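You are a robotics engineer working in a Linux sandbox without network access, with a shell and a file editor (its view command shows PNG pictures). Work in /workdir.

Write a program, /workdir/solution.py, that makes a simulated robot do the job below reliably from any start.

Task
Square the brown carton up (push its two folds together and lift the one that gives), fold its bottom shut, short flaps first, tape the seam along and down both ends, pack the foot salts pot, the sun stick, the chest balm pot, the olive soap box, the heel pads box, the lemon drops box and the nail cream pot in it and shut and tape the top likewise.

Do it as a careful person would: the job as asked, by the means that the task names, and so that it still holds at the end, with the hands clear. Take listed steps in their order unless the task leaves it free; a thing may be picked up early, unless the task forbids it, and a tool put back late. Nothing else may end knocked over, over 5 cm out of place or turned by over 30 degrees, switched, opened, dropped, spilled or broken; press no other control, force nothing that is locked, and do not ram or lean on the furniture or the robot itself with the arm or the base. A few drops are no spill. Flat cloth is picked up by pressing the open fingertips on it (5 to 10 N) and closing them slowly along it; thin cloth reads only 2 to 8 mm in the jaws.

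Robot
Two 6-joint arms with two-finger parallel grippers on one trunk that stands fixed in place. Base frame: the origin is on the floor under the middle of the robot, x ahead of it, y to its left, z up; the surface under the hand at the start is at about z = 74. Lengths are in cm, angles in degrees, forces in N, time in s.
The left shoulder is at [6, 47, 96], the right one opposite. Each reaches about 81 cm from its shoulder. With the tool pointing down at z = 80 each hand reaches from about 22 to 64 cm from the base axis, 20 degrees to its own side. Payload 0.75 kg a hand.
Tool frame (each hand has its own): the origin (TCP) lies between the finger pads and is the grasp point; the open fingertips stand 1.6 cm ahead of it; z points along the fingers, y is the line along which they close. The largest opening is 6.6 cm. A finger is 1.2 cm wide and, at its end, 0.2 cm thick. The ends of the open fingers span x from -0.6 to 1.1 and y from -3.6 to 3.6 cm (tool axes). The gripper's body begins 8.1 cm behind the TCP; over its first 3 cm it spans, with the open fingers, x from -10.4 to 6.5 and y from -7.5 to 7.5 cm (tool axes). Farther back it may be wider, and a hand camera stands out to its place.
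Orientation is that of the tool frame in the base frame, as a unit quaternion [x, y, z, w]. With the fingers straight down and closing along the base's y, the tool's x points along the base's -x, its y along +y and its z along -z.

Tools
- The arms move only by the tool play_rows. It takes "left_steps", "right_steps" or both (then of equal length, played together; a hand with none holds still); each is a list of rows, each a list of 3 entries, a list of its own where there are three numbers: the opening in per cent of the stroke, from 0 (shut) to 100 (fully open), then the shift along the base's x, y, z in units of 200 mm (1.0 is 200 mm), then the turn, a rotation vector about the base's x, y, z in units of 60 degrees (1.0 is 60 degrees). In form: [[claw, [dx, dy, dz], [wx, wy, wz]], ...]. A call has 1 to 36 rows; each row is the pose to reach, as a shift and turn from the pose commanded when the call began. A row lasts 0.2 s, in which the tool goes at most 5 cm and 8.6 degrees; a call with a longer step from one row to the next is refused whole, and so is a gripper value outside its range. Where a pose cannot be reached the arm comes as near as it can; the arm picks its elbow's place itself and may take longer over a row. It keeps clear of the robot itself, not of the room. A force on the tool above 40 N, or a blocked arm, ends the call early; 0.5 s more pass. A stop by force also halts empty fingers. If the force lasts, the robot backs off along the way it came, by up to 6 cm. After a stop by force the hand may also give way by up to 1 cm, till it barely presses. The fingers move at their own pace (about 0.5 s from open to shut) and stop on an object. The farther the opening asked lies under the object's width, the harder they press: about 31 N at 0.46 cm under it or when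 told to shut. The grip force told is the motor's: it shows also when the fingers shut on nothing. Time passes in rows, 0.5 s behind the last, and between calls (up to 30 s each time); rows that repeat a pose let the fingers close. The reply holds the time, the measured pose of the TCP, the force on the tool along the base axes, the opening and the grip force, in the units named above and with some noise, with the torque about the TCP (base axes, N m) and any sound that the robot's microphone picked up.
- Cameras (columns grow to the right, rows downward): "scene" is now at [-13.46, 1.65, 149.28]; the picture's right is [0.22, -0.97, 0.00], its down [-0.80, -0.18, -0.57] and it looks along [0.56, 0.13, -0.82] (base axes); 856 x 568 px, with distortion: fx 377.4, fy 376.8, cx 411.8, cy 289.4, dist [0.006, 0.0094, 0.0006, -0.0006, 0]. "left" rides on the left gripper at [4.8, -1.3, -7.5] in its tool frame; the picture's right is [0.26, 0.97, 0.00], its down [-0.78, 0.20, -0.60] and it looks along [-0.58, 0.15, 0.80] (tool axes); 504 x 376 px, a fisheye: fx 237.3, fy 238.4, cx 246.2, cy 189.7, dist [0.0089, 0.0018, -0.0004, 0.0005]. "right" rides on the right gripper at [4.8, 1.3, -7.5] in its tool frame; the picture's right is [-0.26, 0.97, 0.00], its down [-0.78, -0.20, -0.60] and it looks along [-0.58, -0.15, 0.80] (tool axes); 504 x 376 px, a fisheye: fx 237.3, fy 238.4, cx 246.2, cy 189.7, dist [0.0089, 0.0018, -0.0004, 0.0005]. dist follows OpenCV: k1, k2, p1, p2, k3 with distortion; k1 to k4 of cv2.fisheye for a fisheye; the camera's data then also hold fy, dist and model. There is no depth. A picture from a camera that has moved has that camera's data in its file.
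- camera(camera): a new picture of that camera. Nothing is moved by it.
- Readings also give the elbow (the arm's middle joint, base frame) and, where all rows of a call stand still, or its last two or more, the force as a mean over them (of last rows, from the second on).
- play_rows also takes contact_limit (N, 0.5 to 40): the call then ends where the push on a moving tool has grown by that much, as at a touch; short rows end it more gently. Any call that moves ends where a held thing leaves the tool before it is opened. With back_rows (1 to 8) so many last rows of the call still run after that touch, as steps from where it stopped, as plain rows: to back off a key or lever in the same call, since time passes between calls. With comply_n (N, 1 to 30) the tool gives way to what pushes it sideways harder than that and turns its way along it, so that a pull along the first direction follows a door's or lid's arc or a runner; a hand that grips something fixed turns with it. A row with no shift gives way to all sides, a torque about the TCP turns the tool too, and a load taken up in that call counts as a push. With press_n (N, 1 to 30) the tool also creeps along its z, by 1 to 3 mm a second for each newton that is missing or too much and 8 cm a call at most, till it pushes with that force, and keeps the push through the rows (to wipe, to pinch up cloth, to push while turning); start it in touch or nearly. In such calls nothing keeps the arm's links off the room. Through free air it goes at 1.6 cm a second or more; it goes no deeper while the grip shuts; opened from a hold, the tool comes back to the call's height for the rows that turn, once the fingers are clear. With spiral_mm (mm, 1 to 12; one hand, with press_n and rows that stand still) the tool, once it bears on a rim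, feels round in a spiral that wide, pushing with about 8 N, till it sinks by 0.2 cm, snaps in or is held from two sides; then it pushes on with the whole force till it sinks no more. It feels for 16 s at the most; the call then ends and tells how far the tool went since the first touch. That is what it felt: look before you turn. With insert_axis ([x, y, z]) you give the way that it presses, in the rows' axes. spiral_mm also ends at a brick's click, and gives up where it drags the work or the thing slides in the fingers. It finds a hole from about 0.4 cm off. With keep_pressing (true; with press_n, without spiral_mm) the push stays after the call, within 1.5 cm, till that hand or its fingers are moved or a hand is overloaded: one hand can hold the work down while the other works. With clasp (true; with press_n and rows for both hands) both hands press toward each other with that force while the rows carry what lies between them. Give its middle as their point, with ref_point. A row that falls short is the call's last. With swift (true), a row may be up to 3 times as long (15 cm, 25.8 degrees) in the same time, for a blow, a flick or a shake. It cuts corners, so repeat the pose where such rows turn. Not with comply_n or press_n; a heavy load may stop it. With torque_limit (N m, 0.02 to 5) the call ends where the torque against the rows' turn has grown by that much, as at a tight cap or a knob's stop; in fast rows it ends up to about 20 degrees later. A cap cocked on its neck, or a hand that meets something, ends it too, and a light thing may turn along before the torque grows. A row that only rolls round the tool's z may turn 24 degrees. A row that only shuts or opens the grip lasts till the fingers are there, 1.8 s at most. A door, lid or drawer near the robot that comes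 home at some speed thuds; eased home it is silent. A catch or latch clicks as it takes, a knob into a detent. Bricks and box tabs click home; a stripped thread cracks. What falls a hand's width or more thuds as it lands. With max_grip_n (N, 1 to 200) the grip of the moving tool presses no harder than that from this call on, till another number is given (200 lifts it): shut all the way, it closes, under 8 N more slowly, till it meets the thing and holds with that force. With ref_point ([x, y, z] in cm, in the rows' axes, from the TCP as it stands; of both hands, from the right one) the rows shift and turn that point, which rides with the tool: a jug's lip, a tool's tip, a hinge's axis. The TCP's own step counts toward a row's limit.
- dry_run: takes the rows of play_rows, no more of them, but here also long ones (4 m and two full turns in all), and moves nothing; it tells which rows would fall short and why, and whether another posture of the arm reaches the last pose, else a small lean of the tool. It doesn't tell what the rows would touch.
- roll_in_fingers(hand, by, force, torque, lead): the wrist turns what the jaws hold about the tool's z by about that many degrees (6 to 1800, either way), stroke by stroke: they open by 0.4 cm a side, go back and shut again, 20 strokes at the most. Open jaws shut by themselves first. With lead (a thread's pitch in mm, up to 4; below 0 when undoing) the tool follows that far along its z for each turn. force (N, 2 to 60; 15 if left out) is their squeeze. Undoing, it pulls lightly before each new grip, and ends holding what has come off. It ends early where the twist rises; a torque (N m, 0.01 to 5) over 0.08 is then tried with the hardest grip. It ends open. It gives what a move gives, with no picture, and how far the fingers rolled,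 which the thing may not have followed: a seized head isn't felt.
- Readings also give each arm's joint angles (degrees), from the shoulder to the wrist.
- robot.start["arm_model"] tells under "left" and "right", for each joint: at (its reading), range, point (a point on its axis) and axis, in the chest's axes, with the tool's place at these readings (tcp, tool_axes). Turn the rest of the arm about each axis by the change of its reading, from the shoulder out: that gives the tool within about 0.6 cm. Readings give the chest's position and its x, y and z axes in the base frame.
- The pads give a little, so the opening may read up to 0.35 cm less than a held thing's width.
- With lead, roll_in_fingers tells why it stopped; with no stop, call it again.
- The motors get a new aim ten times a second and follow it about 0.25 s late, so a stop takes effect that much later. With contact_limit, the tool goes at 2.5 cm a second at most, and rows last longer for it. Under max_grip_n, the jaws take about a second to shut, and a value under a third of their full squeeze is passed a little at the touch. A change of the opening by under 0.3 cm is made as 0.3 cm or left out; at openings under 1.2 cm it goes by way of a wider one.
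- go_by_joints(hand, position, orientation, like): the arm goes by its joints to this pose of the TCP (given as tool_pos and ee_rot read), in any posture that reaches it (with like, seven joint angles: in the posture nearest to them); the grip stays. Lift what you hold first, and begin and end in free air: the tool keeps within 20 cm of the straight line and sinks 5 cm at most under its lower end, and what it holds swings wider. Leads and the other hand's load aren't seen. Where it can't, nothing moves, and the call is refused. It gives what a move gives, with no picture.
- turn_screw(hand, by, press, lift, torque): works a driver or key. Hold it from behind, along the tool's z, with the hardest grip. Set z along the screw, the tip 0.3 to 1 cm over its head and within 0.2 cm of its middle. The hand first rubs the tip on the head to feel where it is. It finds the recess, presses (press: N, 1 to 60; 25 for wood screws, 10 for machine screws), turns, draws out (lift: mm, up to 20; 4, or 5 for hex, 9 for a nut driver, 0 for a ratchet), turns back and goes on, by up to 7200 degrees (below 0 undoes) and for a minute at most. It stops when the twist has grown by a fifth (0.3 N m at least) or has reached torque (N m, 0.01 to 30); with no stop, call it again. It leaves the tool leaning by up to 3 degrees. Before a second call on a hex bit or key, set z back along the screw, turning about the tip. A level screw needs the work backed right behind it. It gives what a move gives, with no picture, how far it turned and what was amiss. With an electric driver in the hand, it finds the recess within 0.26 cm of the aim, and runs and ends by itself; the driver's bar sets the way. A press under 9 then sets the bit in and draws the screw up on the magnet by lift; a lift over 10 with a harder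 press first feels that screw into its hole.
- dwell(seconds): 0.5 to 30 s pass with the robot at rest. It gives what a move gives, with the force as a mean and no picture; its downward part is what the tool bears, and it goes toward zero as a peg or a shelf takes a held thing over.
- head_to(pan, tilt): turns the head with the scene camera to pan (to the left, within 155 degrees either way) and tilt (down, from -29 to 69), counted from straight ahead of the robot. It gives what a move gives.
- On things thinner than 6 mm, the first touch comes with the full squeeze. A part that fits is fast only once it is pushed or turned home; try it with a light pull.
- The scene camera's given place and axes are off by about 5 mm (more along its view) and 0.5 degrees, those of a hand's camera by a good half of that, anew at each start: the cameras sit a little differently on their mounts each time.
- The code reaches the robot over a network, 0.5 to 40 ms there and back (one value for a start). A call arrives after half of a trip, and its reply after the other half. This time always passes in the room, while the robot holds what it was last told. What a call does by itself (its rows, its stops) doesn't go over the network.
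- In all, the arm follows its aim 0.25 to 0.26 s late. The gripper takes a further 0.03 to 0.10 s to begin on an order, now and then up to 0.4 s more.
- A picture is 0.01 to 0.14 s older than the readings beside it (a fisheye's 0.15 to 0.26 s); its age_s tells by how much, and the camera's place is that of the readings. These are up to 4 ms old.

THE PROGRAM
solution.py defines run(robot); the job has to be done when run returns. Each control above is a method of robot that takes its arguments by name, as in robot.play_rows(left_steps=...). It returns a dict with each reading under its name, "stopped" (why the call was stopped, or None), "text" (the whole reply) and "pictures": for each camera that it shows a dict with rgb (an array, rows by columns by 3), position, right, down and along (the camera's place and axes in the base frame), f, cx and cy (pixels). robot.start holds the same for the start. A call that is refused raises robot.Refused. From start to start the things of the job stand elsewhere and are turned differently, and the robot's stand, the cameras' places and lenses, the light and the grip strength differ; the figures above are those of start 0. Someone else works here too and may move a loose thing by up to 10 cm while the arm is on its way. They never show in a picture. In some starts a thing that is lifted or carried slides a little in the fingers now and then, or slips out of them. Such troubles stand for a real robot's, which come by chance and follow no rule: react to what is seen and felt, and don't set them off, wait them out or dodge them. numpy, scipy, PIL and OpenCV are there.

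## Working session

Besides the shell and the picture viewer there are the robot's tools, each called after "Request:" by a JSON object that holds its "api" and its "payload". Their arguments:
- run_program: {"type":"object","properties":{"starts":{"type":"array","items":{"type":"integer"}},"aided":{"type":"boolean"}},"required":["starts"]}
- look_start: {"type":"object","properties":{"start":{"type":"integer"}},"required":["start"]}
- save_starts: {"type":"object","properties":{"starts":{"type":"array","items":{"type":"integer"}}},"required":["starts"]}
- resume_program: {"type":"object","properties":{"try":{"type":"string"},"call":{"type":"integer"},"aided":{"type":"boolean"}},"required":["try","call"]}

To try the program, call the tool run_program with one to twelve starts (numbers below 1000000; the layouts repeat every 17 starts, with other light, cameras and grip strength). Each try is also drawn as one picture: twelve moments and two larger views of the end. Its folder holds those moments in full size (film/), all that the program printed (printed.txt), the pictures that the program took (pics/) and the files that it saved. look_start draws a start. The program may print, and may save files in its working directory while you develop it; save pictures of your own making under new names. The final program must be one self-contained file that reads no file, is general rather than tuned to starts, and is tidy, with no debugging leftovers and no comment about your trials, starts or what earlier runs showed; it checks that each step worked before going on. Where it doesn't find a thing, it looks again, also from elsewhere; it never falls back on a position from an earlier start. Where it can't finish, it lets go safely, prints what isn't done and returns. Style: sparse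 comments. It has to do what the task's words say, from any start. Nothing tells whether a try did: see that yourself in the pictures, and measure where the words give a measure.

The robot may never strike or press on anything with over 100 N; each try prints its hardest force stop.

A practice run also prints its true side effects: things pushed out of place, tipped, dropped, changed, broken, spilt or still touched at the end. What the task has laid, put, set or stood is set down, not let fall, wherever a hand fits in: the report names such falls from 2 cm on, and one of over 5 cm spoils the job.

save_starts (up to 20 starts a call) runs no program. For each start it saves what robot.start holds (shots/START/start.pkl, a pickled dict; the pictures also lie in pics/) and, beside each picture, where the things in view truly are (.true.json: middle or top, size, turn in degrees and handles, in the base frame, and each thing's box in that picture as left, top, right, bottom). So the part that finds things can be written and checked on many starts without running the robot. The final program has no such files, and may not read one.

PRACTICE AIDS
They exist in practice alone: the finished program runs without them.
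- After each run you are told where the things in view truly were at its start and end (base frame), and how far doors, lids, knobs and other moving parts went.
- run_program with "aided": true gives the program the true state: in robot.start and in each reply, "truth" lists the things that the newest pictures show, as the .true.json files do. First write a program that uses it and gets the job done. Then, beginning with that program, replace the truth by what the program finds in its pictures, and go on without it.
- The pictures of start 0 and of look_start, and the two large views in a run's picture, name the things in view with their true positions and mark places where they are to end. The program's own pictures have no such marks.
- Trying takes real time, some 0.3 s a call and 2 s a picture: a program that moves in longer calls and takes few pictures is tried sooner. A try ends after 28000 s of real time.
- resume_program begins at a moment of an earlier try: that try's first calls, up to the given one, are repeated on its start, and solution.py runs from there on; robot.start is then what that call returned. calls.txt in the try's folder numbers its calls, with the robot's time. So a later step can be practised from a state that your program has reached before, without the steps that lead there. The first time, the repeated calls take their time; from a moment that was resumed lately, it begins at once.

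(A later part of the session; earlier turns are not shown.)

```bash
cd /workdir && cat src/a_geom.py src/b_space.py src/c_arm.py
```

```text
"""Squares up, folds, tapes, packs and seals a carton with two soft arms. Units: cm, degrees, N."""
import contextlib
import copy
import functools
import itertools
import math
import time
from collections import namedtuple

import cv2
import numpy as np
from scipy.optimize import least_squares
from scipy.spatial.distance import cdist
from scipy.spatial.transform import Rotation

SIDE = {'left': 1, 'right': -1}
X, Y, Z = np.eye(3)
Pose = namedtuple('Pose', 'p R grip push', defaults=(None, None))


class Failed(Exception):
    pass


# ---------------------------------------------------------------- geometry

def vec(*a):
    return np.array(a, float)


def unit(v):
    return np.asarray(v, float) / np.linalg.norm(v)


def sin(a):
    return np.sin(np.radians(a))


def cos(a):
    return np.cos(np.radians(a))


def atan(y, x):
    return np.degrees(np.arctan2(y, x))


def wrap(a, period=360):
    return (a + period / 2) % period - period / 2


def turn(rotvec):
    return Rotation.from_rotvec(np.radians(rotvec)).as_matrix()


def turn_of(R):
    return np.degrees(Rotation.from_matrix(R).as_rotvec())


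def rx(a):
    c, s = math.cos(math.radians(a)), math.sin(math.radians(a))
    return np.array([[1, 0, 0], [0, c, -s], [0, s, c]])


def ry(a):
    c, s = math.cos(math.radians(a)), math.sin(math.radians(a))
    return np.array([[c, 0, s], [0, 1, 0], [-s, 0, c]])


def rz(a):
    c, s = math.cos(math.radians(a)), math.sin(math.radians(a))
    return np.array([[c, -s, 0], [s, c, 0], [0, 0, 1]])


def frame(z, y):
    z = unit(z)
    y = unit(y - z * (y @ z))
    return np.column_stack([np.cross(y, z), y, z])


DOWN = frame(-Z, Y)
TIP = 1.6


def tip_at(point, R, grip=None, push=None):
    return Pose(np.asarray(point, float) - TIP * R[:, 2], R, grip, push)


def shifted(pose, by):
    return pose._replace(p=pose.p + by)




# ---------------------------------------------------------------- clearance

TABLE, BOARD = 74.0, 74.9
Block = namedtuple('Block', 'centre axes half')
CUBE = np.array(list(itertools.product((-1, 1), repeat=3)))
PALM = np.array([(x, y, -9.6, 1.5) for x in (-1, 1) for y in np.linspace(-5.8, 5.8, 6)] +
                [(3, 0, -9.6, 1.6), (5.1, 0, -8.4, 1.9), (-5, 0, -13.5, 1.6), (-8.4, 0, -12, 2.5), (-10, 0, -13.3, 2.5),
                 (0, 0, -13, 3.2), (0, 0, -16.5, 3.4), (0, 0, -20, 3.8)])
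FINGERS = np.array([(x * (.5 + .13 * d), y * (.1 + .2 * d), TIP - d, .1 + .2 * d)
                    for d in (.1, 1, 2, 3.2, 4.6, 6.4) for y in (1, -1) for x in (1, -1)])


def between_corners(low, high):
    return Block((vec(*low) + high) / 2, np.eye(3), (vec(*high) - low) / 2)


def furniture(middle):
    """Table, platform, the arms' feet and the booth's walls, for a booth round that y."""
    return [between_corners(*corners) for corners in (
        ((-50, -99, 0), (120, 99, TABLE)), ((-50, -99, 0), (18.8, 99, 83.3)),
        ((0, 40, 0), (13, 54, 99)), ((0, -54, 0), (13, -40, 99)),
        ((-50, middle + 62.5, 0), (120, 150, 200)), ((-50, -150, 0), (120, middle - 62.5, 200)))]


def hand_balls(pose, grip, fingers=True):
    """The hand as balls, each a row of its middle and radius."""
    balls = np.vstack([PALM, FINGERS + np.outer(np.sign(FINGERS[:, 1]), (0, grip / 2, 0, 0))]) if fingers else PALM
    return carried(balls, pose)


def carried(balls, pose):
    return np.column_stack([pose.p + balls[:, :3] @ pose.R.T, balls[:, 3]])


def padded(balls):
    """All but the fingers keep some more distance."""
    return balls + np.outer(balls[:, 3] > 1.45, (0, 0, 0, .7))


def gap(balls, blocks):
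    if not blocks:
        return np.inf
    centre, axes, half = map(np.array, zip(*blocks))
    d = np.abs((balls[:, :3] - centre[:, None]) @ axes) - half[:, None]
    return (np.sqrt((np.maximum(d, 0) ** 2).sum(2)) + np.minimum(d.max(2), 0) - balls[:, 3]).min()


def gap_between(a, b):
    return (cdist(a[:, :3], b[:, :3]) - a[:, 3:] - b[:, 3]).min()


def route(free, a, b, detour):
    """Joint postures from a to b between which the arm is free, or None. The detour is the last resort."""
    def clear(u, v):
        n = math.ceil(np.abs(v - u).max() / 2.5) + 1
        return all(free(u + (v - u) * i / n) for i in sorted(range(1, n), key=lambda i: -(i & -i)))

    def length(*way):
        return np.linalg.norm(np.diff([a, *way, b], axis=0) * (2, 2, 2, 1, 1, .5), axis=1).sum()

    if clear(a, b):
        return [b]
    rng = np.random.default_rng(0)
    spread = rng.uniform(6, 35, (500, 1)) * (1, 1, 1, 1.3, 1.3, 1.5)
    vias = a + (b - a) * rng.uniform(-.1, 1.1, (500, 1)).clip(0, 1) + rng.normal(0, spread)
    from_a, to_b = [], []
    for via in sorted(filter(free, [*vias, *detour]), key=length):
        first, second = clear(a, via), clear(via, b)
        if first and second:
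            return [via, b]
        from_a += [via] * first
        to_b += [via] * second
        if min(len(from_a), len(to_b)) > 15:
            break
    for u, v in sorted(itertools.product(from_a[:20], to_b[:20]), key=lambda pair: length(*pair)):
        if clear(u, v):
            return [u, v, b]
    way, rest = [a], [*from_a[:3], *filter(free, detour), *to_b[:3], b]
    while rest:
        reached = [i for i, via in enumerate(rest) if clear(way[-1], via)]
        if not reached:
            return None
        way, rest = way + [rest[reached[-1]]], rest[reached[-1] + 1:]
    return way[1:]


# ---------------------------------------------------------------- cameras

UNSEEN = .4


def lens(side):
    """A hand camera's place and axes (right, down, along) in the tool frame."""
    k = SIDE[side]
    return vec(4.8, -1.3 * k, -7.5), upright(np.column_stack([(.26 * k, .97, 0), (-.78, .2 * k, -.6), (-.58, .15 * k, .8)]))


def upright(axes):
    u, _, v = np.linalg.svd(axes)
    return u @ v


def disc(radius):
    return cv2.getStructuringElement(cv2.MORPH_ELLIPSE, (2 * radius + 1,) * 2)


class View:
    def __init__(self, picture, wood=None):
        self.rgb, self.wood, self.hues = picture['rgb'], wood, {}
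        self.p = vec(*picture['position'])
        self.R = upright(np.column_stack([picture[k] for k in ('right', 'down', 'along')]))
        self.focal = vec(picture['f'], picture['fy'])
        self.middle = vec(picture['cx'], picture['cy'])
        self.dist = vec(*picture['dist'])
        self.fisheye = picture['model'] == 'fisheye'
        level = np.log(cv2.GaussianBlur(self.rgb.astype(np.float32), (0, 0), .7) + 12)
        red, green, blue = np.moveaxis(level, -1, 0)
        self.tone = np.dstack([level.mean(2), 2 * (red - green), 1.5 * (green - blue)])
        dark = self.rgb.max(2) < .36 * np.percentile(self.rgb.max(2), 90)
        self.clear = 1 - cv2.dilate(cv2.morphologyEx(dark.astype(np.uint8), cv2.MORPH_OPEN, disc(5)), disc(3))

    def slopes(self):
        dx, dy = (cv2.Sobel(self.tone, cv2.CV_32F, *order, scale=1 / 8) * self.clear[..., None] for order in ((1, 0), (0, 1)))
        return np.dstack([(dx * dx).sum(2), (dx * dy).sum(2), (dy * dy).sum(2)])

    def shares(self):
        return hue_maps(self, self.wood)

    def hue(self, names):
        """How far each pixel has one of these hues; where something else is in front, that is left open."""
        if names not in self.hues:
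            share = sum(self.shares[name] for name in names) + UNSEEN * sum(self.shares[name] for name in GAUDY - set(names))
            self.hues[names] = np.where(self.clear, share, np.float32(UNSEEN))
        return self.hues[names]

    def hide(self, *blocks):
        for block in blocks:
            corners = block.centre + (CUBE * block.half) @ block.axes.T
            if ((corners - self.p) @ self.R[:, 2] > 1).all():
                cv2.fillConvexPoly(self.clear, cv2.convexHull(self.project(corners).astype(np.int32)), 0)

    def nudged(self, error):
        return self.p + error[:3], turn(error[3:]) @ self.R

    def project(self, points, eye=None):
        p, R = eye or (self.p, self.R)
        x, y, z = np.moveaxis((np.asarray(points, float) - p) @ R, -1, 0)
        k = self.dist
        if self.fisheye:
            r = np.hypot(x, y) + 1e-9
            t = np.arctan2(r, z)
            s = t * (1 + t ** 2 * (k[0] + t ** 2 * (k[1] + t ** 2 * (k[2] + t ** 2 * k[3])))) / r
            u, v = x * s, y * s
        else:
            x, y = x / np.maximum(z, 1e-3), y / np.maximum(z, 1e-3)
            r2 = np.minimum(x * x + y * y, 4)
            s = 1 + r2 * (k[0] + r2 * (k[1] + r2 * k[4]))
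            u = x * s + 2 * k[2] * x * y + k[3] * (r2 + 2 * x * x)
            v = y * s + k[2] * (r2 + 2 * y * y) + 2 * k[3] * x * y
        return np.stack([u, v], -1) * self.focal + self.middle

    def rays(self, pixels):
        K = np.array([[self.focal[0], 0, self.middle[0]], [0, self.focal[1], self.middle[1]], [0, 0, 1]])
        undo = cv2.fisheye.undistortPoints if self.fisheye else cv2.undistortPoints
        flat = undo(np.asarray(pixels, float).reshape(-1, 1, 2), K, self.dist)[:, 0]
        return np.column_stack([flat, np.ones(len(flat))]) @ self.R.T

    def on_level(self, pixels, z):
        d = self.rays(pixels)
        return self.p + d * ((z - self.p[2]) / d[:, 2:])


# ---------------------------------------------------------------- arms

LOW = vec(-175, -104, 14, -175, -105, -175)
HIGH = vec(175, 70, 178, 175, 126, 175)
FRICTION = vec(.13, .66, .38, .15, .18, .2)
STIFFNESS = np.radians(vec(80, 220, 220, 55, 125, 9))
STROKE = 6.59
SPEED, SPIN = 3.5, 7.5
STRAIGHT_WRIST = 9
PICTURE_AGE = .3


def forward(side, q):
    """Tool position, tool axes and the six joints' axes and places."""
    k = -SIDE[side]
    R0 = rz(k * q[0])
    R1 = R0 @ ry(q[1])
    R2 = R1 @ ry(q[2])
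    R3 = R2 @ rz(k * q[3])
    R5 = R3 @ ry(q[4]) @ rz(k * q[5])
    shoulder = vec(6, -47 * k, 96)
    elbow = shoulder + R1 @ (5.955, 0, 30)
    wrist = elbow + 30 * R2[:, 2]
    axes = np.array([k * Z, R0[:, 1], R0[:, 1], k * R2[:, 2], R3[:, 1], k * R5[:, 2]])
    return wrist + 20 * R5[:, 2], R5, axes, np.array([shoulder, shoulder, elbow, wrist, wrist, wrist])


def inverse(side, p, R):
    """The joint angles that reach a pose, with the wrist bent either way."""
    w = p - 20 * R[:, 2] - vec(6, 47 * SIDE[side], 96)
    upper, fore = 30.585, 30.0
    c = (w @ w - upper ** 2 - fore ** 2) / (2 * upper * fore)
    if c > 1:
        return []
    bend = math.degrees(math.acos(max(-1, c)))
    q0 = atan(w[1], w[0])
    q1 = atan(math.hypot(w[0], w[1]), w[2]) - atan(fore * sin(bend), upper + fore * cos(bend)) - 11.22
    q2 = bend + 11.22
    M = (rz(q0) @ ry(q1 + q2)).T @ R
    q3, q4, q5 = atan(M[1, 2], M[0, 2]), atan(math.hypot(M[0, 2], M[1, 2]), M[2, 2]), atan(M[2, 1], -M[2, 0])
    k = -SIDE[side]
    return [vec(k * q0, q1, q2, k * q3 + flip, sign * q4, k * q5 + flip) for sign, flip in ((1, 0), (-1, 180))]


def room(q):
    return min((q - LOW).min(), (HIGH - q).min())


def between(a, b, t):
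    push = None
    if a.push is not None or b.push is not None:
        f0, f1 = (np.zeros(3) if e.push is None else e.push[0] for e in (a, b))
        push = f0 + (f1 - f0) * t, (b.push or a.push)[1]
    return Pose(a.p + (b.p - a.p) * t, turn(turn_of(b.R @ a.R.T) * t) @ a.R, b.grip, push)


def pushing(pose):
    return 0 if pose.push is None else np.linalg.norm(pose.push[0])


def steps_between(a, b, speed=SPEED, spin=SPIN):
    return max(1, math.ceil(max(np.linalg.norm(b.p - a.p) / speed, np.linalg.norm(turn_of(b.R @ a.R.T)) / spin) - 1e-6))


def filled(way):
    return [between(a, b, t) for a, b in zip(way, way[1:]) for t in np.linspace(0, 1, steps_between(a, b) + 1)[1:]]


class Arm:
    """One arm. Poses are true ones; commands lead them by the sag, friction and push that the soft joints need."""

    def __init__(self, side, reading):
        self.side, self.sign = side, SIDE[side]
        self.offset, self.mount, self.bias = np.zeros((3, 6))
        self.empty()
        self.read(reading)
        self.grip = self.opening
        self.restart()

    def empty(self):
        self.load, self.span, self.holds = None, 0, np.zeros((0, 4))

    def read(self, reading):
        self.joints = np.delete(vec(*reading[self.side + '_joint angles']), 2)
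        self.opening = reading[self.side + '_opening']

    def restart(self):
        self.sent = Pose(*forward(self.side, self.joints - self.sag(self.joints))[:2])
        self.q, self.aim, self.slip, self.adrift = self.joints, self.pose, np.zeros(6), True

    def pose_at(self, q):
        return Pose(*forward(self.side, q + self.offset)[:2])

    @property
    def pose(self):
        return self.pose_at(self.joints)

    @property
    def tip(self):
        return self.pose.p + TIP * self.pose.R[:, 2]

    def postures(self, pose, least=0):
        return [q for q in (wrap(q - self.offset) for q in inverse(self.side, pose.p, pose.R)) if room(q) > least]

    def posture(self, pose, near, least=0):
        return min(self.postures(pose, least), key=lambda q: np.abs(q - near).max(), default=None)

    def follow(self, q, way):
        """The postures along poses that come after q, and how far they stay from the joints' ends and from a flip."""
        postures, least = [q], room(q)
        for pose in filled([self.pose_at(q), *way]):
            following = self.posture(pose, q, -180)
            if following is None or following[4] * q[4] < 0:
                return postures, -99
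            least, q = min(least, room(following), 45 - np.abs(following - q).max()), following
            postures.append(q)
        return postures, least

    def balls(self, q, grip=None):
        p, R, _, places = forward(self.side, q + self.offset)
        forearm = np.column_stack([places[2] + np.outer(np.arange(7) / 7, places[3] - places[2]), [5.3] + [3.8] * 6])
        pose = Pose(p, R)
        return np.vstack([hand_balls(pose, max(self.span, self.grip if grip is None else grip)), forearm, carried(self.holds, pose)])

    def eye(self, view, joints, errors=None):
        """Where the hand's camera truly was for a view."""
        offset, mount = (self.offset, self.mount) if errors is None else (errors[:6], errors[6:])
        (p0, R0), (p, R) = forward(self.side, joints)[:2], forward(self.side, joints + offset)[:2]
        return p + R @ (R0.T @ (view.p - p0) + mount[:3]), R @ turn(mount[3:]) @ R0.T @ view.R

    def give(self, q, force, point):
        """How far the joints yield to a force on a point of the tool."""
        p, R, axes, places = forward(self.side, q + self.offset)
        return np.cross(axes, p + R @ point - places) @ force / 100 / STIFFNESS

    def sag(self, q):
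        sag = self.bias + vec(0, .026 * (q[1] - 8), .25, 0, 0, 0)
        return sag if self.load is None else sag + self.give(q, -self.load[0] * Z, self.load[1])

    def command(self, pose):
        q = self.posture(pose, self.q, -3)
        self.slip = np.clip(self.slip + (q - self.q) / .25, -1, 1)
        self.q, self.aim = q, pose
        if pose.grip is not None:
            self.grip = pose.grip
        lead = FRICTION * self.slip - self.sag(q)
        if pose.push is not None:
            lead += self.give(q, *pose.push)
        return Pose(*forward(self.side, q + lead)[:2], self.grip)

    def learn(self):
        """In free air: takes the error that is left into the bias, and returns it in cm."""
        error = self.joints - self.q
        if np.abs(error).max() < 6:
            self.bias = self.bias + error
            self.slip = np.where(np.abs(error) > .15, -np.sign(error), self.slip)
        return np.linalg.norm(self.pose.p - self.aim.p)


class Body:
    def __init__(self, robot):
        self.robot = robot
        self.arms = {side: Arm(side, robot.start) for side in SIDE}
        self.left, self.right = self.arms['left'], self.arms['right']
        self.head = np.zeros(6)
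        self.furniture = furniture(0)
        self.things, self.wood = {}, {}
        self.sounds = []

    def other(self, arm):
        return self.right if arm is self.left else self.left

    def obstacles(self, *but):
        return self.furniture + [block for name, block in self.things.items() if name not in but]

    def take(self, reply):
        cut_short = bool(reply['stopped']) or any('out of reach' in key for key in reply)
        for arm in self.arms.values():
            arm.read(reply)
            if cut_short:
                arm.restart()
        self.sounds += str(reply.get('heard') or '').replace(',', ' ').split()
        return not cut_short

    def go(self, speed=SPEED, spin=SPIN, hold=0, options=None, **ways):
        """Moves straight through poses, given for left, right or both. Ways of equal length keep step."""
        ways = {s: [self.arms[s].aim] + ([w] if isinstance(w, Pose) else list(w)) for s, w in ways.items()}
        counts = {s: [max(steps_between(a, b, speed, spin), math.ceil((pushing(b) - pushing(a)) / 3))
                      for a, b in zip(w, w[1:])] for s, w in ways.items()}
        if len({len(w) for w in ways.values()}) == 1:
            counts = dict.fromkeys(ways, np.max(list(counts.values()), 0))
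        poses = {s: [between(a, b, (i + 1) / n) if i + 1 < n else b for a, b, n in zip(w, w[1:], counts[s]) for i in range(n)]
                 for s, w in ways.items()}
        for s, way in poses.items():
            for pose in way:
                if not self.arms[s].postures(pose, -3):
                    raise Failed(f'the {s} arm does not reach {pose.p.round()}')
        last = {s: self.arms[s].sent for s in ways}
        rows = []
        for i in range(max(map(len, poses.values())) + hold):
            now = {s: self.arms[s].command(w[min(i, len(w) - 1)]) for s, w in poses.items()}
            n = max(steps_between(last[s], now[s], 4.9, 8.4) for s in now)
            rows += [{s: between(last[s], now[s], (j + 1) / n) for s in now} for j in range(n)]
            last = now
        return all(self.play(rows[i:i + 36], options or {}) for i in range(0, len(rows), 36))

    def move(self, arm, way, **how):
        return self.go(**{arm.side: way}, **how)

    def grip(self, arm, opening, options=None):
        """Moves the fingers only, and waits till they are there."""
        arm.grip, arm.aim = opening, arm.aim._replace(grip=opening)
        self.play([{arm.side: arm.sent._replace(grip=opening)}] * 2, options or {})

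    def play(self, rows, options):
        steps = {}
        for side in rows[0]:
            sent = self.arms[side].sent
            steps[side + '_steps'] = [[float(np.clip(100 * r[side].grip / STROKE, 0, 100)),
                                       ((r[side].p - sent.p) / 20).tolist(),
                                       (turn_of(r[side].R @ sent.R.T) / 60).tolist()] for r in rows]
        reply = self.robot.play_rows(**steps, **options)
        for side, row in rows[-1].items():
            self.arms[side].sent = row
        return self.take(reply)

    def settle(self, *arms, within=.2):
        for _ in range(2):
            off = [arm for arm in arms if arm.learn() > within]
            if not off:
                break
            self.go(**{arm.side: arm.aim for arm in off})

    def hop(self, arm, q):
        """A short move by the joints: it crosses the straight wrist, and makes the commanded pose known again."""
        p, R = forward(arm.side, q)[:2]
        try:
            done = self.take(self.robot.go_by_joints(hand=arm.side, position=p.tolist(), like=np.insert(q, 2, 0).tolist(),
                                                     orientation=Rotation.from_matrix(R).as_quat().tolist()))
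        except self.robot.Refused:
            return False
        if done:
            arm.sent, arm.q, arm.aim, arm.bias, arm.adrift = Pose(p, R), q, arm.pose_at(q), np.zeros(6), False
        return done

    def fit_postures(self, arm, pose, ahead):
        """The postures at a pose that suit the poses ahead, the best first."""
        walls, options = self.furniture[-4:], []
        for q in arm.postures(pose):
            postures, least = arm.follow(q, ahead)
            if least > 0 and min(gap(arm.balls(posture), walls) for posture in postures[::2]) > .5:
                options.append((np.abs(q - arm.q).max() / 40 + 2 * (q[4] * arm.q[4] < 0) - min(least, 15), q))
        return [q for _, q in sorted(options, key=lambda option: option[0])]

    def stops_to(self, arm, goal, grip):
        blocks, other = self.obstacles(), self.other(arm).balls(self.other(arm).q)

        def clearance(q):
            balls = arm.balls(q, grip)
            return min(gap(balls, blocks), gap_between(balls, other) - 1)

        ends = [(q, clearance(q) - .3) for q in (arm.q, goal)]

        def free(q):
            most, pace = (10, 3) if abs(q[4]) < STRAIGHT_WRIST else (3, 15)
            need = min(most, *(least + np.abs(q - end).max() / pace for end, least in ends))
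            return room(q) > min(2, room(arm.q), room(goal)) - .1 and clearance(q) > need

        def rising(q):
            raised = [arm.posture(shifted(arm.pose_at(q), up * Z), q) for up in (8, 16)]
            return [via for via in raised if via is not None] + [vec(q0, -20, 80, *q[3:]) for q0 in (q[0], 15)]

        return route(free, arm.q, goal, rising(arm.q) + rising(goal)[::-1])

    def travel(self, arm, pose, ahead=()):
        """Goes to a pose round everything that is known."""
        grip = arm.grip if pose.grip is None else pose.grip
        for goal in self.fit_postures(arm, pose, ahead):
            if np.abs(goal - arm.q).max() < .5 and grip == arm.grip:
                return
            stops = self.stops_to(arm, goal, grip)
            if stops:
                break
        else:
            raise Failed(f'the {arm.side} arm finds no way to {pose.p.round()}')
        way = [a + (b - a) * t for a, b in zip([arm.q] + stops, stops)
               for t in np.linspace(0, 1, math.ceil(np.abs(b - a).max() / 1.5) + 1)[1:]] or [goal]
        if np.abs(goal - arm.q).max() > 30:
            arm.bias = np.zeros(6)
        if not self.along(arm, way, grip):
            raise Failed(f'the {arm.side} arm was stopped on its way')
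        if arm.adrift:
            self.hop(arm, goal)
        self.move(arm, pose)

    def along(self, arm, way, grip):
        poses, last = [], arm.q
        for q, following in zip(way, way[1:] + [None]):
            if following is not None and abs(q[4]) < STRAIGHT_WRIST:
                continue
            pose = arm.pose_at(q)._replace(grip=grip)
            if q[4] * last[4] < 0 or np.abs(q - last).max() > 14:
                if (poses and not self.move(arm, poses)) or not self.hop(arm, q):
                    return False
                poses, last = [], q
            elif following is None or abs(following[4]) < STRAIGHT_WRIST or np.abs(following - last).max() > 12 or \
                    steps_between(arm.pose_at(last), arm.pose_at(following), 4.4, 8) > 1:
                poses, last = poses + [pose], q
        return not poses or self.move(arm, poses, speed=4.5, spin=8.1)

    def look(self, arm=None):
        camera = arm.side if arm else 'scene'
        time.sleep(PICTURE_AGE)
        view = View(self.robot.camera(camera=camera)['pictures'][camera], self.wood.get(camera))
        view.p, view.R = arm.eye(view, arm.joints) if arm else view.nudged(self.head)
        return view
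```

```bash
cd /workdir && cat src/f_shell.py src/g_bench.py src/h_goods.py
```

```text
# ---------------------------------------------------------------- the carton's shape, and finding it in pictures

WIDE, LONG, FLAP = 7.7, 11.2, 7.65
FAR, LEFT, NEAR, RIGHT = range(4)
HINGES, INSET = vec(5.09, 4.68, 5.09, 4.68), vec(.2, .5, .2, .5)
CARTON_FLOOR = BOARD + .8
PLATFORM = vec((18.8, -99, 83.3), (18.8, 99, 83.3), (-50, 99, 83.3), (-50, -99, 83.3))


def hidden(points, eye, panels):
    """Which points lie behind any of these rectangles."""
    corner, u, v = panels[:, 0], panels[:, 1] - panels[:, 0], panels[:, 3] - panels[:, 0]
    normal, rays = np.cross(u, v), points - eye
    t = ((corner - eye) * normal).sum(1) / (rays @ normal.T + 1e-9)
    hit = eye + t[..., None] * rays[:, None] - corner
    inside = [np.abs((hit * side).sum(2) / (side * side).sum(1) - .5) < .5 for side in (u, v)]
    return (inside[0] & inside[1] & (t > 0) & ((1 - t) * np.linalg.norm(rays, axis=1)[:, None] > .7)).any(1)


class Carton:
    """x runs across the seam, y along it, z out of the end that is worked on. Flaps count inward from upright."""

    def __init__(self, stance, x, y, yaw, skew=0, flaps=(0, 0, 0, 0)):
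        self.stance, self.numbers = stance, vec(x, y, yaw, skew, *flaps)
        self.place, self.yaw, self.skew, self.flaps = self.numbers[:2], yaw, skew, self.numbers[4:]
        self.R = rz(yaw) @ ry(-90 * (stance == 'lying'))
        self.centre = vec(x, y, BOARD + {'lying': .2 + WIDE * cos(skew), 'bottom up': 12.75, 'upright': 5.25}[stance])
        self.top = self.centre + HINGES[LEFT] * self.R[:, 2]

    @property
    def shut(self):
        return self.flaps.min() > 80

    def at(self, pose):
        """The true pose for one that is given from the middle between the short flaps' hinges."""
        return Pose(self.top + self.R @ pose.p, self.R @ pose.R, pose.grip, pose.push and (self.R @ pose.push[0], pose.push[1]))

    def panels(self):
        """The corners of the four flaps, the four walls and, while they are open, the other end's flaps."""
        start = vec((1, -1), (1, 1), (-1, 1), (-1, -1)) @ vec((WIDE * cos(self.skew), -WIDE * sin(self.skew), 0), (0, LONG, 0))
        end = np.roll(start, -1, 0)
        along = (end - start) / np.linalg.norm(end - start, axis=1)[:, None]
        up = np.outer(HINGES, Z)
        a, b = start + along * INSET[:, None], end - along * INSET[:, None]
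        out = FLAP * (np.outer(cos(self.flaps), Z) + sin(self.flaps)[:, None] * np.cross(Z, along))
        panels = [(a + up, b + up, b + up + out, a + up + out), (start - up, end - up, end + up, start + up)]
        if self.stance != 'upright':
            panels.append((a - up, b - up, b - up - FLAP * Z, a - up - FLAP * Z))
        return self.centre + np.concatenate([np.stack(corners, 1) for corners in panels]) @ self.R.T

    def encloses(self, points):
        return (np.abs((points[..., :2] - self.place) @ self.R[:2, :2]) < (WIDE, LONG)).all(-1) & (self.stance == 'upright')

    def block(self):
        corners = (self.panels.reshape(-1, 3) - self.centre) @ self.R
        low, high = corners.min(0) - .2, corners.max(0) + .2
        return Block(self.centre + self.R @ (low + high) / 2, self.R, (high - low) / 2)

    def blocks(self):
        blocks = []
        for a, b, c, d in self.panels:
            blocks.append(Block((a + c) / 2, frame(d - a, b - a), vec(.2, math.dist(a, b) / 2, math.dist(a, d) / 2)))
        return blocks

    def sketch(self, view, flaps=range(4)):
        """Its edges as a view shows them, with those of these flaps only."""
        blend, panel, kind = outline(len(self.panels))
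        points = np.einsum('npc,ncx->npx', blend, self.panels[panel])
        shown = ~hidden(points[:, 1], view.p, np.vstack([self.panels, [PLATFORM]])) & ((panel > 3) | np.isin(panel, flaps))
        return sketch(view, Edges(points, kind), shown)

    def changed(self, by):
        x, y, yaw, skew, *flaps = self.numbers + by
        return Carton(self.stance, x, y, yaw, skew, flaps)

    def with_flaps(self, flaps):
        return Carton(self.stance, *self.numbers[:4], flaps)

    def likeness(self, view, flap):
        """How well a view bears out this flap: edges round it, and none across its face."""
        a, b, c, d = self.panels[flap]
        rim = edges([(d, c, EITHER, 5), (a, d, EITHER, 3), (b, c, EITHER, 3)])
        face = a + np.linspace(.12, .88, 5)[:, None, None] * (b - a) + np.linspace(.12, .9, 14)[:, None] * (d - a)
        drawn, pixels = sketch(view, rim, ~hidden(rim.points[:, 1], view.p, self.panels)), view.project(face)
        seen = ~hidden(face.reshape(-1, 3), view.p, self.panels).reshape(5, -1) * sample(view.clear, pixels)
        steps = (np.linalg.norm(np.diff(sample(view.tone, pixels), axis=1), axis=2) * seen[:, 1:] * seen[:, :-1]).max(1)
        facing = min(1, 4 * abs(unit(np.cross(b - a, d - a)) @ unit(view.p - c)))
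        off = np.arange(-4, 4.1, .5) * math.dist(view.p, c) / view.focal[0]
        edge = (responses(drawn, 4)[1] * np.exp(-off ** 2 / .18)).max(1) - .4 * drawn.shown * sample(view.clear, drawn.pixels[:, 1])
        return edge.sum() - facing * (steps ** 2 / (steps ** 2 + .02)).sum()

    def taped(self, view):
        """At which places, from the right wall over the seam to the left wall, a view shows tape on both sides of the middle."""
        along = np.r_[-14.2, -12.8, np.linspace(-10, 10, 9), 12.8, 14.2]
        down = (np.abs(along) - LONG - .15).clip(0)
        middles = self.top + np.column_stack([0 * along, along - np.sign(along) * down, .55 - down]) @ self.R.T
        normals = np.where(down[:, None] > 0, np.outer(np.sign(along), self.R[:, 1]), Z)
        pixels = view.project(middles[:, None] + np.outer((-5.6, -.7, .7, 5.6), self.R[:, 0]))
        orange, clear = sample(cv2.blur(view.tone, (3, 3)), pixels)[..., 1:].sum(2), sample(view.clear, pixels) > 0
        card = np.where(clear, orange, np.inf)[:, ::3].min(1)
        facing = ((view.p - middles) * normals).sum(1) > .25 * np.linalg.norm(view.p - middles, axis=1)
        return facing & clear[:, 1:3].all(1) & (orange[:, 1:3].min(1) > card + .25)

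    def fitted(self, views, spread, flaps=range(4), reach=24):
        """The carton near this one that suits the views best, and the share of its edges that they show."""
        free = np.flatnonzero(spread)

        def model(x):
            carton = self.changed(x @ np.eye(8)[free])
            return [carton.sketch(view, flaps) for view in views]

        x, score = search(model, np.zeros(len(free)), vec(*spread)[free], reach)
        return self.changed(x @ np.eye(8)[free]), score.sum()

    def with_flaps_found(self, views):
        carton = self
        for flap in (NEAR, LEFT, RIGHT, FAR, NEAR):
            options = [carton.changed((angle - carton.flaps[flap]) * np.eye(8)[4 + flap]) for angle in range(int(min(self.flaps[flap], 0)) - 16, 101, 2)]
            scores = [sum(option.likeness(view, flap) for view in views) - abs(option.flaps[flap] - self.flaps[flap]) / 60 for option in options]
            carton = options[int(np.argmax(scores))]
        return carton

    def found(self, views, within=1):
        """The carton as the views show it, if it is not far from this guess."""
        lying = self.stance == 'lying'
        loose = not lying and not self.shut
        spread = (2.5, 2.5, 6, 12 if lying else 4 * (self.stance != 'upright'), 0, 0, 0, 0)
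        starts = [(0, 0, 0)] + [np.multiply(way, (5, 5, 14)) * within for way in itertools.product((-1, 0, 1), repeat=3)
                                if 0 < np.abs(way).sum() <= within]
        fits = [self.changed((*start, 0, 0, 0, 0, 0)).fitted(views, spread, range(4 * (not loose))) for start in starts]
        carton = max(fits, key=lambda fit: fit[1])[0]
        if loose:
            carton = carton.with_flaps_found(views)
        return carton.fitted(views, (.6, .6, 2, spread[3] / 2) + (4 * loose,) * 4, reach=6)


@functools.cache
def outline(count):
    """The pieces of the edges of so many panels: how each is blended from its panel's corners, the panel, the kind."""
    corner, lines, panel = np.eye(4), [], []
    for i in range(count):
        across = 4 if i % 2 else 6
        sides = ((0, 1, across), (1, 2, 3), (2, 3, across)) if i // 4 == 1 else ((1, 2, 2), (2, 3, across), (3, 0, 2))
        lines += [(corner[a], corner[b], EITHER, n) for a, b, n in sides]
        panel += [i] * sum(n for _, _, n in sides)
    blend, kind = edges(lines)
    return blend, np.array(panel), kind


# ---------------------------------------------------------------- the bench and what stands on it

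class Bench:
    """Knows where things are, and looks for them."""

    def __init__(self, robot):
        self.body = Body(robot)
        self.left, self.right = self.body.left, self.body.right
        self.items = goods()
        self.board = self.flat = self.gun = self.gun_hold = self.carton = None

    def park(self, *arms):
        for arm in arms:
            self.body.travel(arm, Pose(vec(31, 41 * arm.sign, 108), DOWN, STROKE))

    def get_ready(self):
        body = self.body
        body.things = {'bench': between_corners((0, -70, 0), (110, 70, 86)), 'sheet': between_corners((64, -70, 0), (110, 70, 104))}
        body.take(body.robot.head_to(pan=0, tilt=50))
        self.park(self.left, self.right)
        scene = body.look()
        board, flat = find_bench(scene)
        body.furniture = furniture(board[1])
        shots = {side: [] for side in SIDE}
        for arm in (self.left, self.right):
            for q in SURVEY:
                body.travel(arm, arm.pose_at(vec(*q)))
                shots[arm.side].append((body.look(arm), arm.joints))
            self.park(arm)
        self.board, self.flat = fit_errors(body, scene, shots, board, flat)
        for arm in (self.left, self.right):
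            for view, joints in shots[arm.side]:
                view.p, view.R = arm.eye(view, joints)
            body.wood[arm.side] = wood_tone([view for view, _ in shots[arm.side]], self.board)
        scene.p, scene.R = scene.nudged(body.head)
        body.wood['scene'] = wood_tone([scene], self.board)
        body.furniture.insert(0, Block(vec(*self.board[:2], TABLE), rz(self.board[2]), vec(17, 47, BOARD - TABLE)))
        body.things = {'sheet': find_sheet(scene)}
        self.note_flat(self.flat)
        self.note_gun(find_gun([scene], self.board + (2, -39, 0)))

    def note_flat(self, flat):
        self.flat = flat
        self.body.things['carton'] = Block(vec(*flat[:2], BOARD), rz(flat[2]), vec(12.8, 18.6, 1.4))

    def note_gun(self, gun):
        if gun is None:
            raise Failed('the tape gun is not to be seen')
        self.gun = gun
        self.body.things.update(gun_blocks(gun))

    def floor(self, points):
        """The height of what bears a thing under each point."""
        sheet = self.body.things['sheet']
        on_board = (np.abs((points[..., :2] - self.board[:2]) @ rz(self.board[2])[:2, :2]) < (17, 47)).all(-1)
        depth, across, _ = np.moveaxis((points - sheet.centre) @ sheet.axes, -1, 0)
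        slope = np.where(np.abs(across) < sheet.half[1], points[..., 2] - (depth + sheet.half[0]) / sheet.axes[2, 0], 0)
        inside = self.carton.encloses(points) if self.carton else False
        return np.maximum(np.where(inside, CARTON_FLOOR, np.where(on_board, BOARD, TABLE)), slope)

    def look(self, arm=None):
        view = self.body.look(arm)
        view.hide(*(block for name, block in self.body.things.items() if name in GUN_PARTS))
        return view

    def peek(self, arm, point, views=(), distance=15, side=(0, 0, 0)):
        """A hand's view of a point, from that side, or from another than these views."""
        blocks, options = self.body.obstacles(), []
        for heading, tilt, far in itertools.product(range(-150, 151, 30), (10, 30, 50, 70), (0, 8)):
            R = rz(heading) @ ry(-tilt) @ DOWN
            pose = Pose(point - (distance + far) * R[:, 2], R, STROKE)
            sight = unit(point - pose.p - R @ (4.8, 0, -7.5))
            alike = sum(max(0, unit(point - view.p) @ sight - .6) for view in views) + sight @ side
            options += [(400 * alike + 5 * far + tilt / 3 + np.abs(q - arm.q).max() / 3, q) for q in arm.postures(pose, 8)]
        for _, q in sorted(options, key=lambda option: option[0]):
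            if gap(arm.balls(q), blocks) > 3:
                self.body.travel(arm, arm.pose_at(q)._replace(grip=STROKE))
                return self.look(arm)
        raise Failed(f'the {arm.side} hand gets no view of {point.round()}')

    def arm_for(self, point):
        return self.left if point[1] > 0 else self.right

    def note(self, item):
        self.body.things[item.name] = item.block()

    def places_of(self, item, view):
        """Where a view may show an item, the likeliest first."""
        found = [(item.fit([view], self.floor, place), item.centre, item.axes) for place in item.likely_places(view, self.floor)]
        found.sort(key=lambda entry: -entry[0])
        return [entry for i, entry in enumerate(found)
                if entry[0] > .5 and all(np.linalg.norm(entry[1] - earlier[1]) > 3 for earlier in found[:i])]

    def take_stock(self):
        scene = self.look()
        for item in sorted(self.items, key=lambda item: item.mark not in GAUDY):
            for _, item.centre, item.axes in self.places_of(item, scene)[:1]:
                item.views = [scene]
                self.note(item)

    def outlooks(self):
        """Views of the whole bench: the head's, then the hands'."""
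        self.park(self.left, self.right)
        yield self.look()
        for arm in (self.left, self.right):
            for x, y in ((58, 14), (55, 34), (36, 36), (30, 10)):
                yield self.peek(arm, vec(x, self.board[1] + y * arm.sign, 77), distance=22)
            self.park(arm)

    def inspect(self, item, view):
        """Takes a close look where a view has shown an item; says whether it is there."""
        place, views = item.centre, [view]
        arm = self.arm_for(place)
        self.note(item)
        self.park(self.body.other(arm))
        for _ in range(2):
            views.append(self.peek(arm, place, views))
            score = item.fit(views, self.floor, place)
            if item.tilt < 1 and score > 1:
                break
        self.note(item)
        item.known = score > .7 and item.shows_in(views[-1])
        item.views = views if item.known else []
        return item.known

    def find(self, item):
        if item.views and self.inspect(item, item.views[0]):
            return
        for view in self.outlooks():
            for _, item.centre, item.axes in self.places_of(item, view):
                if self.inspect(item, view):
                    return
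        self.body.things.pop(item.name, None)
        raise Failed(f'the {item.name} is not to be found')


# ---------------------------------------------------------------- moving the goods

Move = namedtuple('Move', 'worth arm hold put rise')
GENTLE, FIRM = {'max_grip_n': 12}, {'max_grip_n': 200}

# In the order of packing: the place across and along the carton, the hand's heading there, and the turn of its grip.
PLACES = {'chest balm pot': (-4, .7, 145, 0), 'nail cream pot': (4.6, -.5, -21, 0), 'lemon drops box': (-3.6, -6.4, 223, 90),
          'heel pads box': (-3.9, 7.3, 131, 0), 'foot salts pot': (3.4, -7.2, -48, 0), 'olive soap box': (2.8, 5.7, 75, 0),
          'sun stick': (.1, -3, -90, 0)}
LEANING, OVER_THE_FLAPS = ry(-30) @ DOWN, 18


def packing_holds(item):
    end, spin = np.sign(item.axes[2, 2]), PLACES[item.name][3]
    turns = [ry(90 - 90 * end) @ rz(spin + more) @ LEANING for more in range(0, 360, 15 if item.round else 180)]
    return [tip_at(end * (item.size[2] / 2 - 1.4) * Z + R[:, 2], R, min(STROKE, item.width(R) + 3)) for R in turns]


def held_at(item, hold):
    return hold._replace(p=item.centre + item.axes @ hold.p, R=item.axes @ hold.R)


def pick_way(pick):
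    z = pick.R[:, 2]
    return [shifted(pick, -8 * z), pick, shifted(pick, 5 * unit(2 * Z - z))]


class Porter(Bench):
    def leeway(self, arm, way, blocks, least=.2):
        """The room that the arm has along a way, in cm; its joints' room counts too."""
        for q in sorted(arm.postures(way[1], 3), key=room, reverse=True):
            if gap(padded(arm.balls(q, way[1].grip)), blocks) < least:
                break
            (before, a), (after, b) = arm.follow(q, way[:1]), arm.follow(q, way[2:])
            if min(a, b) > 3:
                return min(a / 6, b / 6, gap(padded(np.vstack([arm.balls(p, way[1].grip) for p in before + after])), blocks))
        return -1

    def picks(self, item, arm, wanted=lambda pitch: True):
        """The best way to take an item at each pitch and depth, with its worth."""
        blocks, found = self.body.obstacles(item.name), []
        for pitch, worth, holds in item.holds():
            options = []
            for hold in holds if wanted(pitch) else ():
                pick = held_at(item, hold)
                if pick.R[2, 2] < -.05 and abs(pick.R[2, 1]) < .6:
                    leeway = self.leeway(arm, pick_way(pick), blocks)
                    if leeway > .2:
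                        options.append((worth + min(leeway, 1.5) + min(hold.grip - item.width(hold.R), 2.5) / 2 - 2 * abs(pick.R[2, 1])
                                        - np.abs(arm.posture(pick, arm.q) - arm.q).max() / 600, pitch, hold))
            found += sorted(options, key=lambda option: -option[0])[:1]
        return sorted(found, key=lambda option: -option[0])

    def put_at(self, item, hold, R, place, loose=1.8):
        """The tool's pose that sets an item down there, with the tool turned so."""
        axes = R @ hold.R.T
        centre = vec(*place, self.floor(vec(*place, 0)) + np.abs(axes[2]) @ item.size / 2)
        return Pose(centre + axes @ hold.p, R, min(STROKE, item.width(hold.R) + loose))

    def is_stored(self, item):
        x, y, _ = item.centre
        return item.tilt < 1 and abs(y - self.board[1]) > 39 and math.hypot(x - 6, abs(y) - 47) < 52

    def free_places(self, item, arm, xs, ys):
        others = [block for name, block in self.body.things.items() if name != item.name]
        places = [rz(self.board[2])[:2, :2] @ (x, y * arm.sign) + self.board[:2] for y in ys for x in xs]
        return [place for place in places if 25 < place[0] < 54 and gap(vec((*place, 77, 5)), others) > 0]

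    def packing_hold(self, item):
        """The best way for the right hand to take a standing item so that it can go into the carton, if there is one."""
        blocks, best, most = self.body.obstacles(item.name), None, .5
        for hold in packing_holds(item) if item.tilt < 1 else ():
            leeway = self.leeway(self.right, pick_way(held_at(item, hold)), blocks, most)
            if most < min(leeway, 2):
                best, most = hold, min(leeway, 2)
        return best

    def plan_move(self, item, stands):
        """Stands the item on either end at one of an arm's stands, handy for packing if it can; else lays it down to take it anew."""
        moves, blocks = [], self.body.obstacles(item.name)
        for arm in (self.left, self.right):
            if item.centre[1] * arm.sign < -14:
                continue
            spare = self.free_places(item, arm, (6, 9, 3, 12, 0, -8, -11), (26, 29, 32, 23, 36, 40, 52))
            ends = ((0, 0, stands(arm)), (180, .3, stands(arm)), (90, 4, spare), (-90, 4, spare))
            for (worth, pitch, hold), (quarter, cost, places) in itertools.product(self.picks(item, arm), ends):
                lean, worth = wrap(pitch - quarter), worth - cost - .5 * (arm is self.right)
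                for place, heading in itertools.product(places, (0, 180, 90, -90, 45, -45, 135, -135)):
                    if abs(lean) > 75 or any(move.worth >= worth for move in moves):
                        break
                    put = self.put_at(item, hold, rz(heading) @ ry(lean) @ DOWN, place)
                    if self.leeway(arm, [shifted(put, 7 * Z), put], blocks, .5) > .5:
                        handy = quarter % 180 or place[1] > 20 or self.packing_hold(item.held(put, hold))
                        moves.append(Move(worth - 1.5 * (not handy), arm, hold, put, 7))
        return max(moves, key=lambda move: move.worth, default=None)

    def carrying(self, arm):
        return len(arm.holds) > 0 and arm.opening > arm.span - .7

    def take(self, item, move):
        body, arm, hold = self.body, move.arm, move.hold
        planned = held_at(item, hold)
        body.travel(arm, pick_way(planned)[0], pick_way(planned)[1:])
        body.settle(arm)
        view = self.look(arm); was = item.centre; ok = item.track(view); itemlog(self, item, was, ok)
        if not ok:
            raise Failed(f'the {item.name} is not where it was')
        above, pick, lifted = pick_way(held_at(item, hold))
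        if not body.move(arm, [between(above, pick, .4), pick], speed=1.5, options=GENTLE):
            raise Failed(f'the hand met something at the {item.name}')
        if math.dist(arm.pose.p, pick.p) < 1.5:
            body.settle(arm, within=.3)
        body.grip(arm, 0)
        if abs(arm.opening - item.width(hold.R)) > .8:
            raise Failed(f'the hand missed the {item.name}')
        del body.things[item.name]
        arm.span, arm.holds = arm.opening, carried(item.balls(), Pose(-hold.p @ hold.R, hold.R.T))
        body.move(arm, lifted._replace(grip=0), speed=2)

    def bring(self, item, move):
        """Carries the item to above its place; returns the hand's view there and the hold that it shows."""
        body, arm = self.body, move.arm
        for again in (True, True, False):
            try:
                if self.carrying(arm):
                    body.travel(arm, shifted(move.put, move.rise * Z)._replace(grip=0), [move.put])
                break
            except Failed:
                if not again:
                    raise
        if not self.carrying(arm):
            raise Failed(f'the {item.name} slipped')
        view = self.look(arm)
        hold = item.hold_seen(view, arm.pose, move.hold); holdlog(self, item, arm, move.hold, hold)
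        return view, hold

    def set_down(self, item, arm, hold, put):
        """Lowers the item to its place and opens the fingers; they stay just above it."""
        body = self.body
        body.move(arm, shifted(put, 1.6 * Z)._replace(grip=0), speed=2)
        if math.dist(arm.pose.p, arm.aim.p) > 1.5 or not self.carrying(arm):
            raise Failed(f'the {item.name} met something on its way down')
        body.settle(arm, within=.3)
        body.move(arm, shifted(put, -.15 * Z)._replace(grip=0), speed=.5, hold=1)
        body.grip(arm, put.grip)
        arm.empty()
        vars(item).update(vars(item.held(put, hold)))
        self.note(item)
        body.move(arm, [shifted(put, 2 * Z), shifted(put, 7 * Z)], speed=2)

    @contextlib.contextmanager
    def holding(self, item, move):
        """Takes an item for a move. After a mishap the hand lets go, and the item counts as lost."""
        self.park(self.body.other(move.arm))
        try:
            self.take(item, move)
            yield
        except Failed:
            item.views, item.known = [], False
            self.let_go(move.arm)
            raise

    def shift(self, item, stands):
        move = self.plan_move(item, stands)
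        if move is None:
            raise Failed(f'no hand can take the {item.name}')
        with self.holding(item, move):
            hold, planned = self.bring(item, move)[1], item.held(move.put, move.hold)
            R = planned.axes @ hold.R
            if self.leeway(move.arm, [move.arm.aim, self.put_at(item, hold, R, planned.centre[:2])], self.body.obstacles(), 0) <= 0:
                R = move.put.R
            self.set_down(item, move.arm, hold, self.put_at(item, hold, R, planned.centre[:2]))

    def let_go(self, arm):
        """Backs off after a mishap. What is still held is lowered till it stands."""
        body = self.body
        if self.carrying(arm):
            drop = min(gap(carried(arm.holds, arm.pose), body.furniture[:2]), 30)
            body.move(arm, shifted(arm.pose, -drop * Z), speed=.5, options={'contact_limit': 8})
        body.move(arm, arm.aim._replace(grip=STROKE, push=None))
        arm.empty()
        for back in pick_way(arm.aim)[::-2]:
            if arm.follow(arm.q, [back])[1] > 0 and body.move(arm, back, speed=2):
                break

    def persevere(self, item, done, step, tries=6):
        """Takes steps with an item till it is done; says whether it is."""
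        for _ in range(tries):
            try:
                if not item.known:
                    self.find(item)
                if not done(item):
                    step(item)
                if done(item):
                    return True
            except Failed as trouble:
                print(f'Once more: {trouble}.')
        return False

    def store(self, item):
        self.shift(item, lambda arm: self.free_places(item, arm, range(13, -17, -2), (42, 51.5)))

    def clear_bench(self):
        """Stands all the goods out of the carton's way."""
        self.take_stock()
        left = sorted(self.items, key=lambda item: -item.centre[0] if item.views else 0)
        for check in (True, False, False):
            left = [item for item in left if not self.persevere(item, self.is_stored, self.store, 4)]
            self.park(self.left, self.right)
            if check:
                scene = self.look()
                for item in self.items:
                    if item not in left and not item.shows_in(scene):
                        item.views, item.known = [], False
                        left.append(item)
        if left:
            raise Failed(f'the {left[0].name} could not be cleared out of the way')
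```

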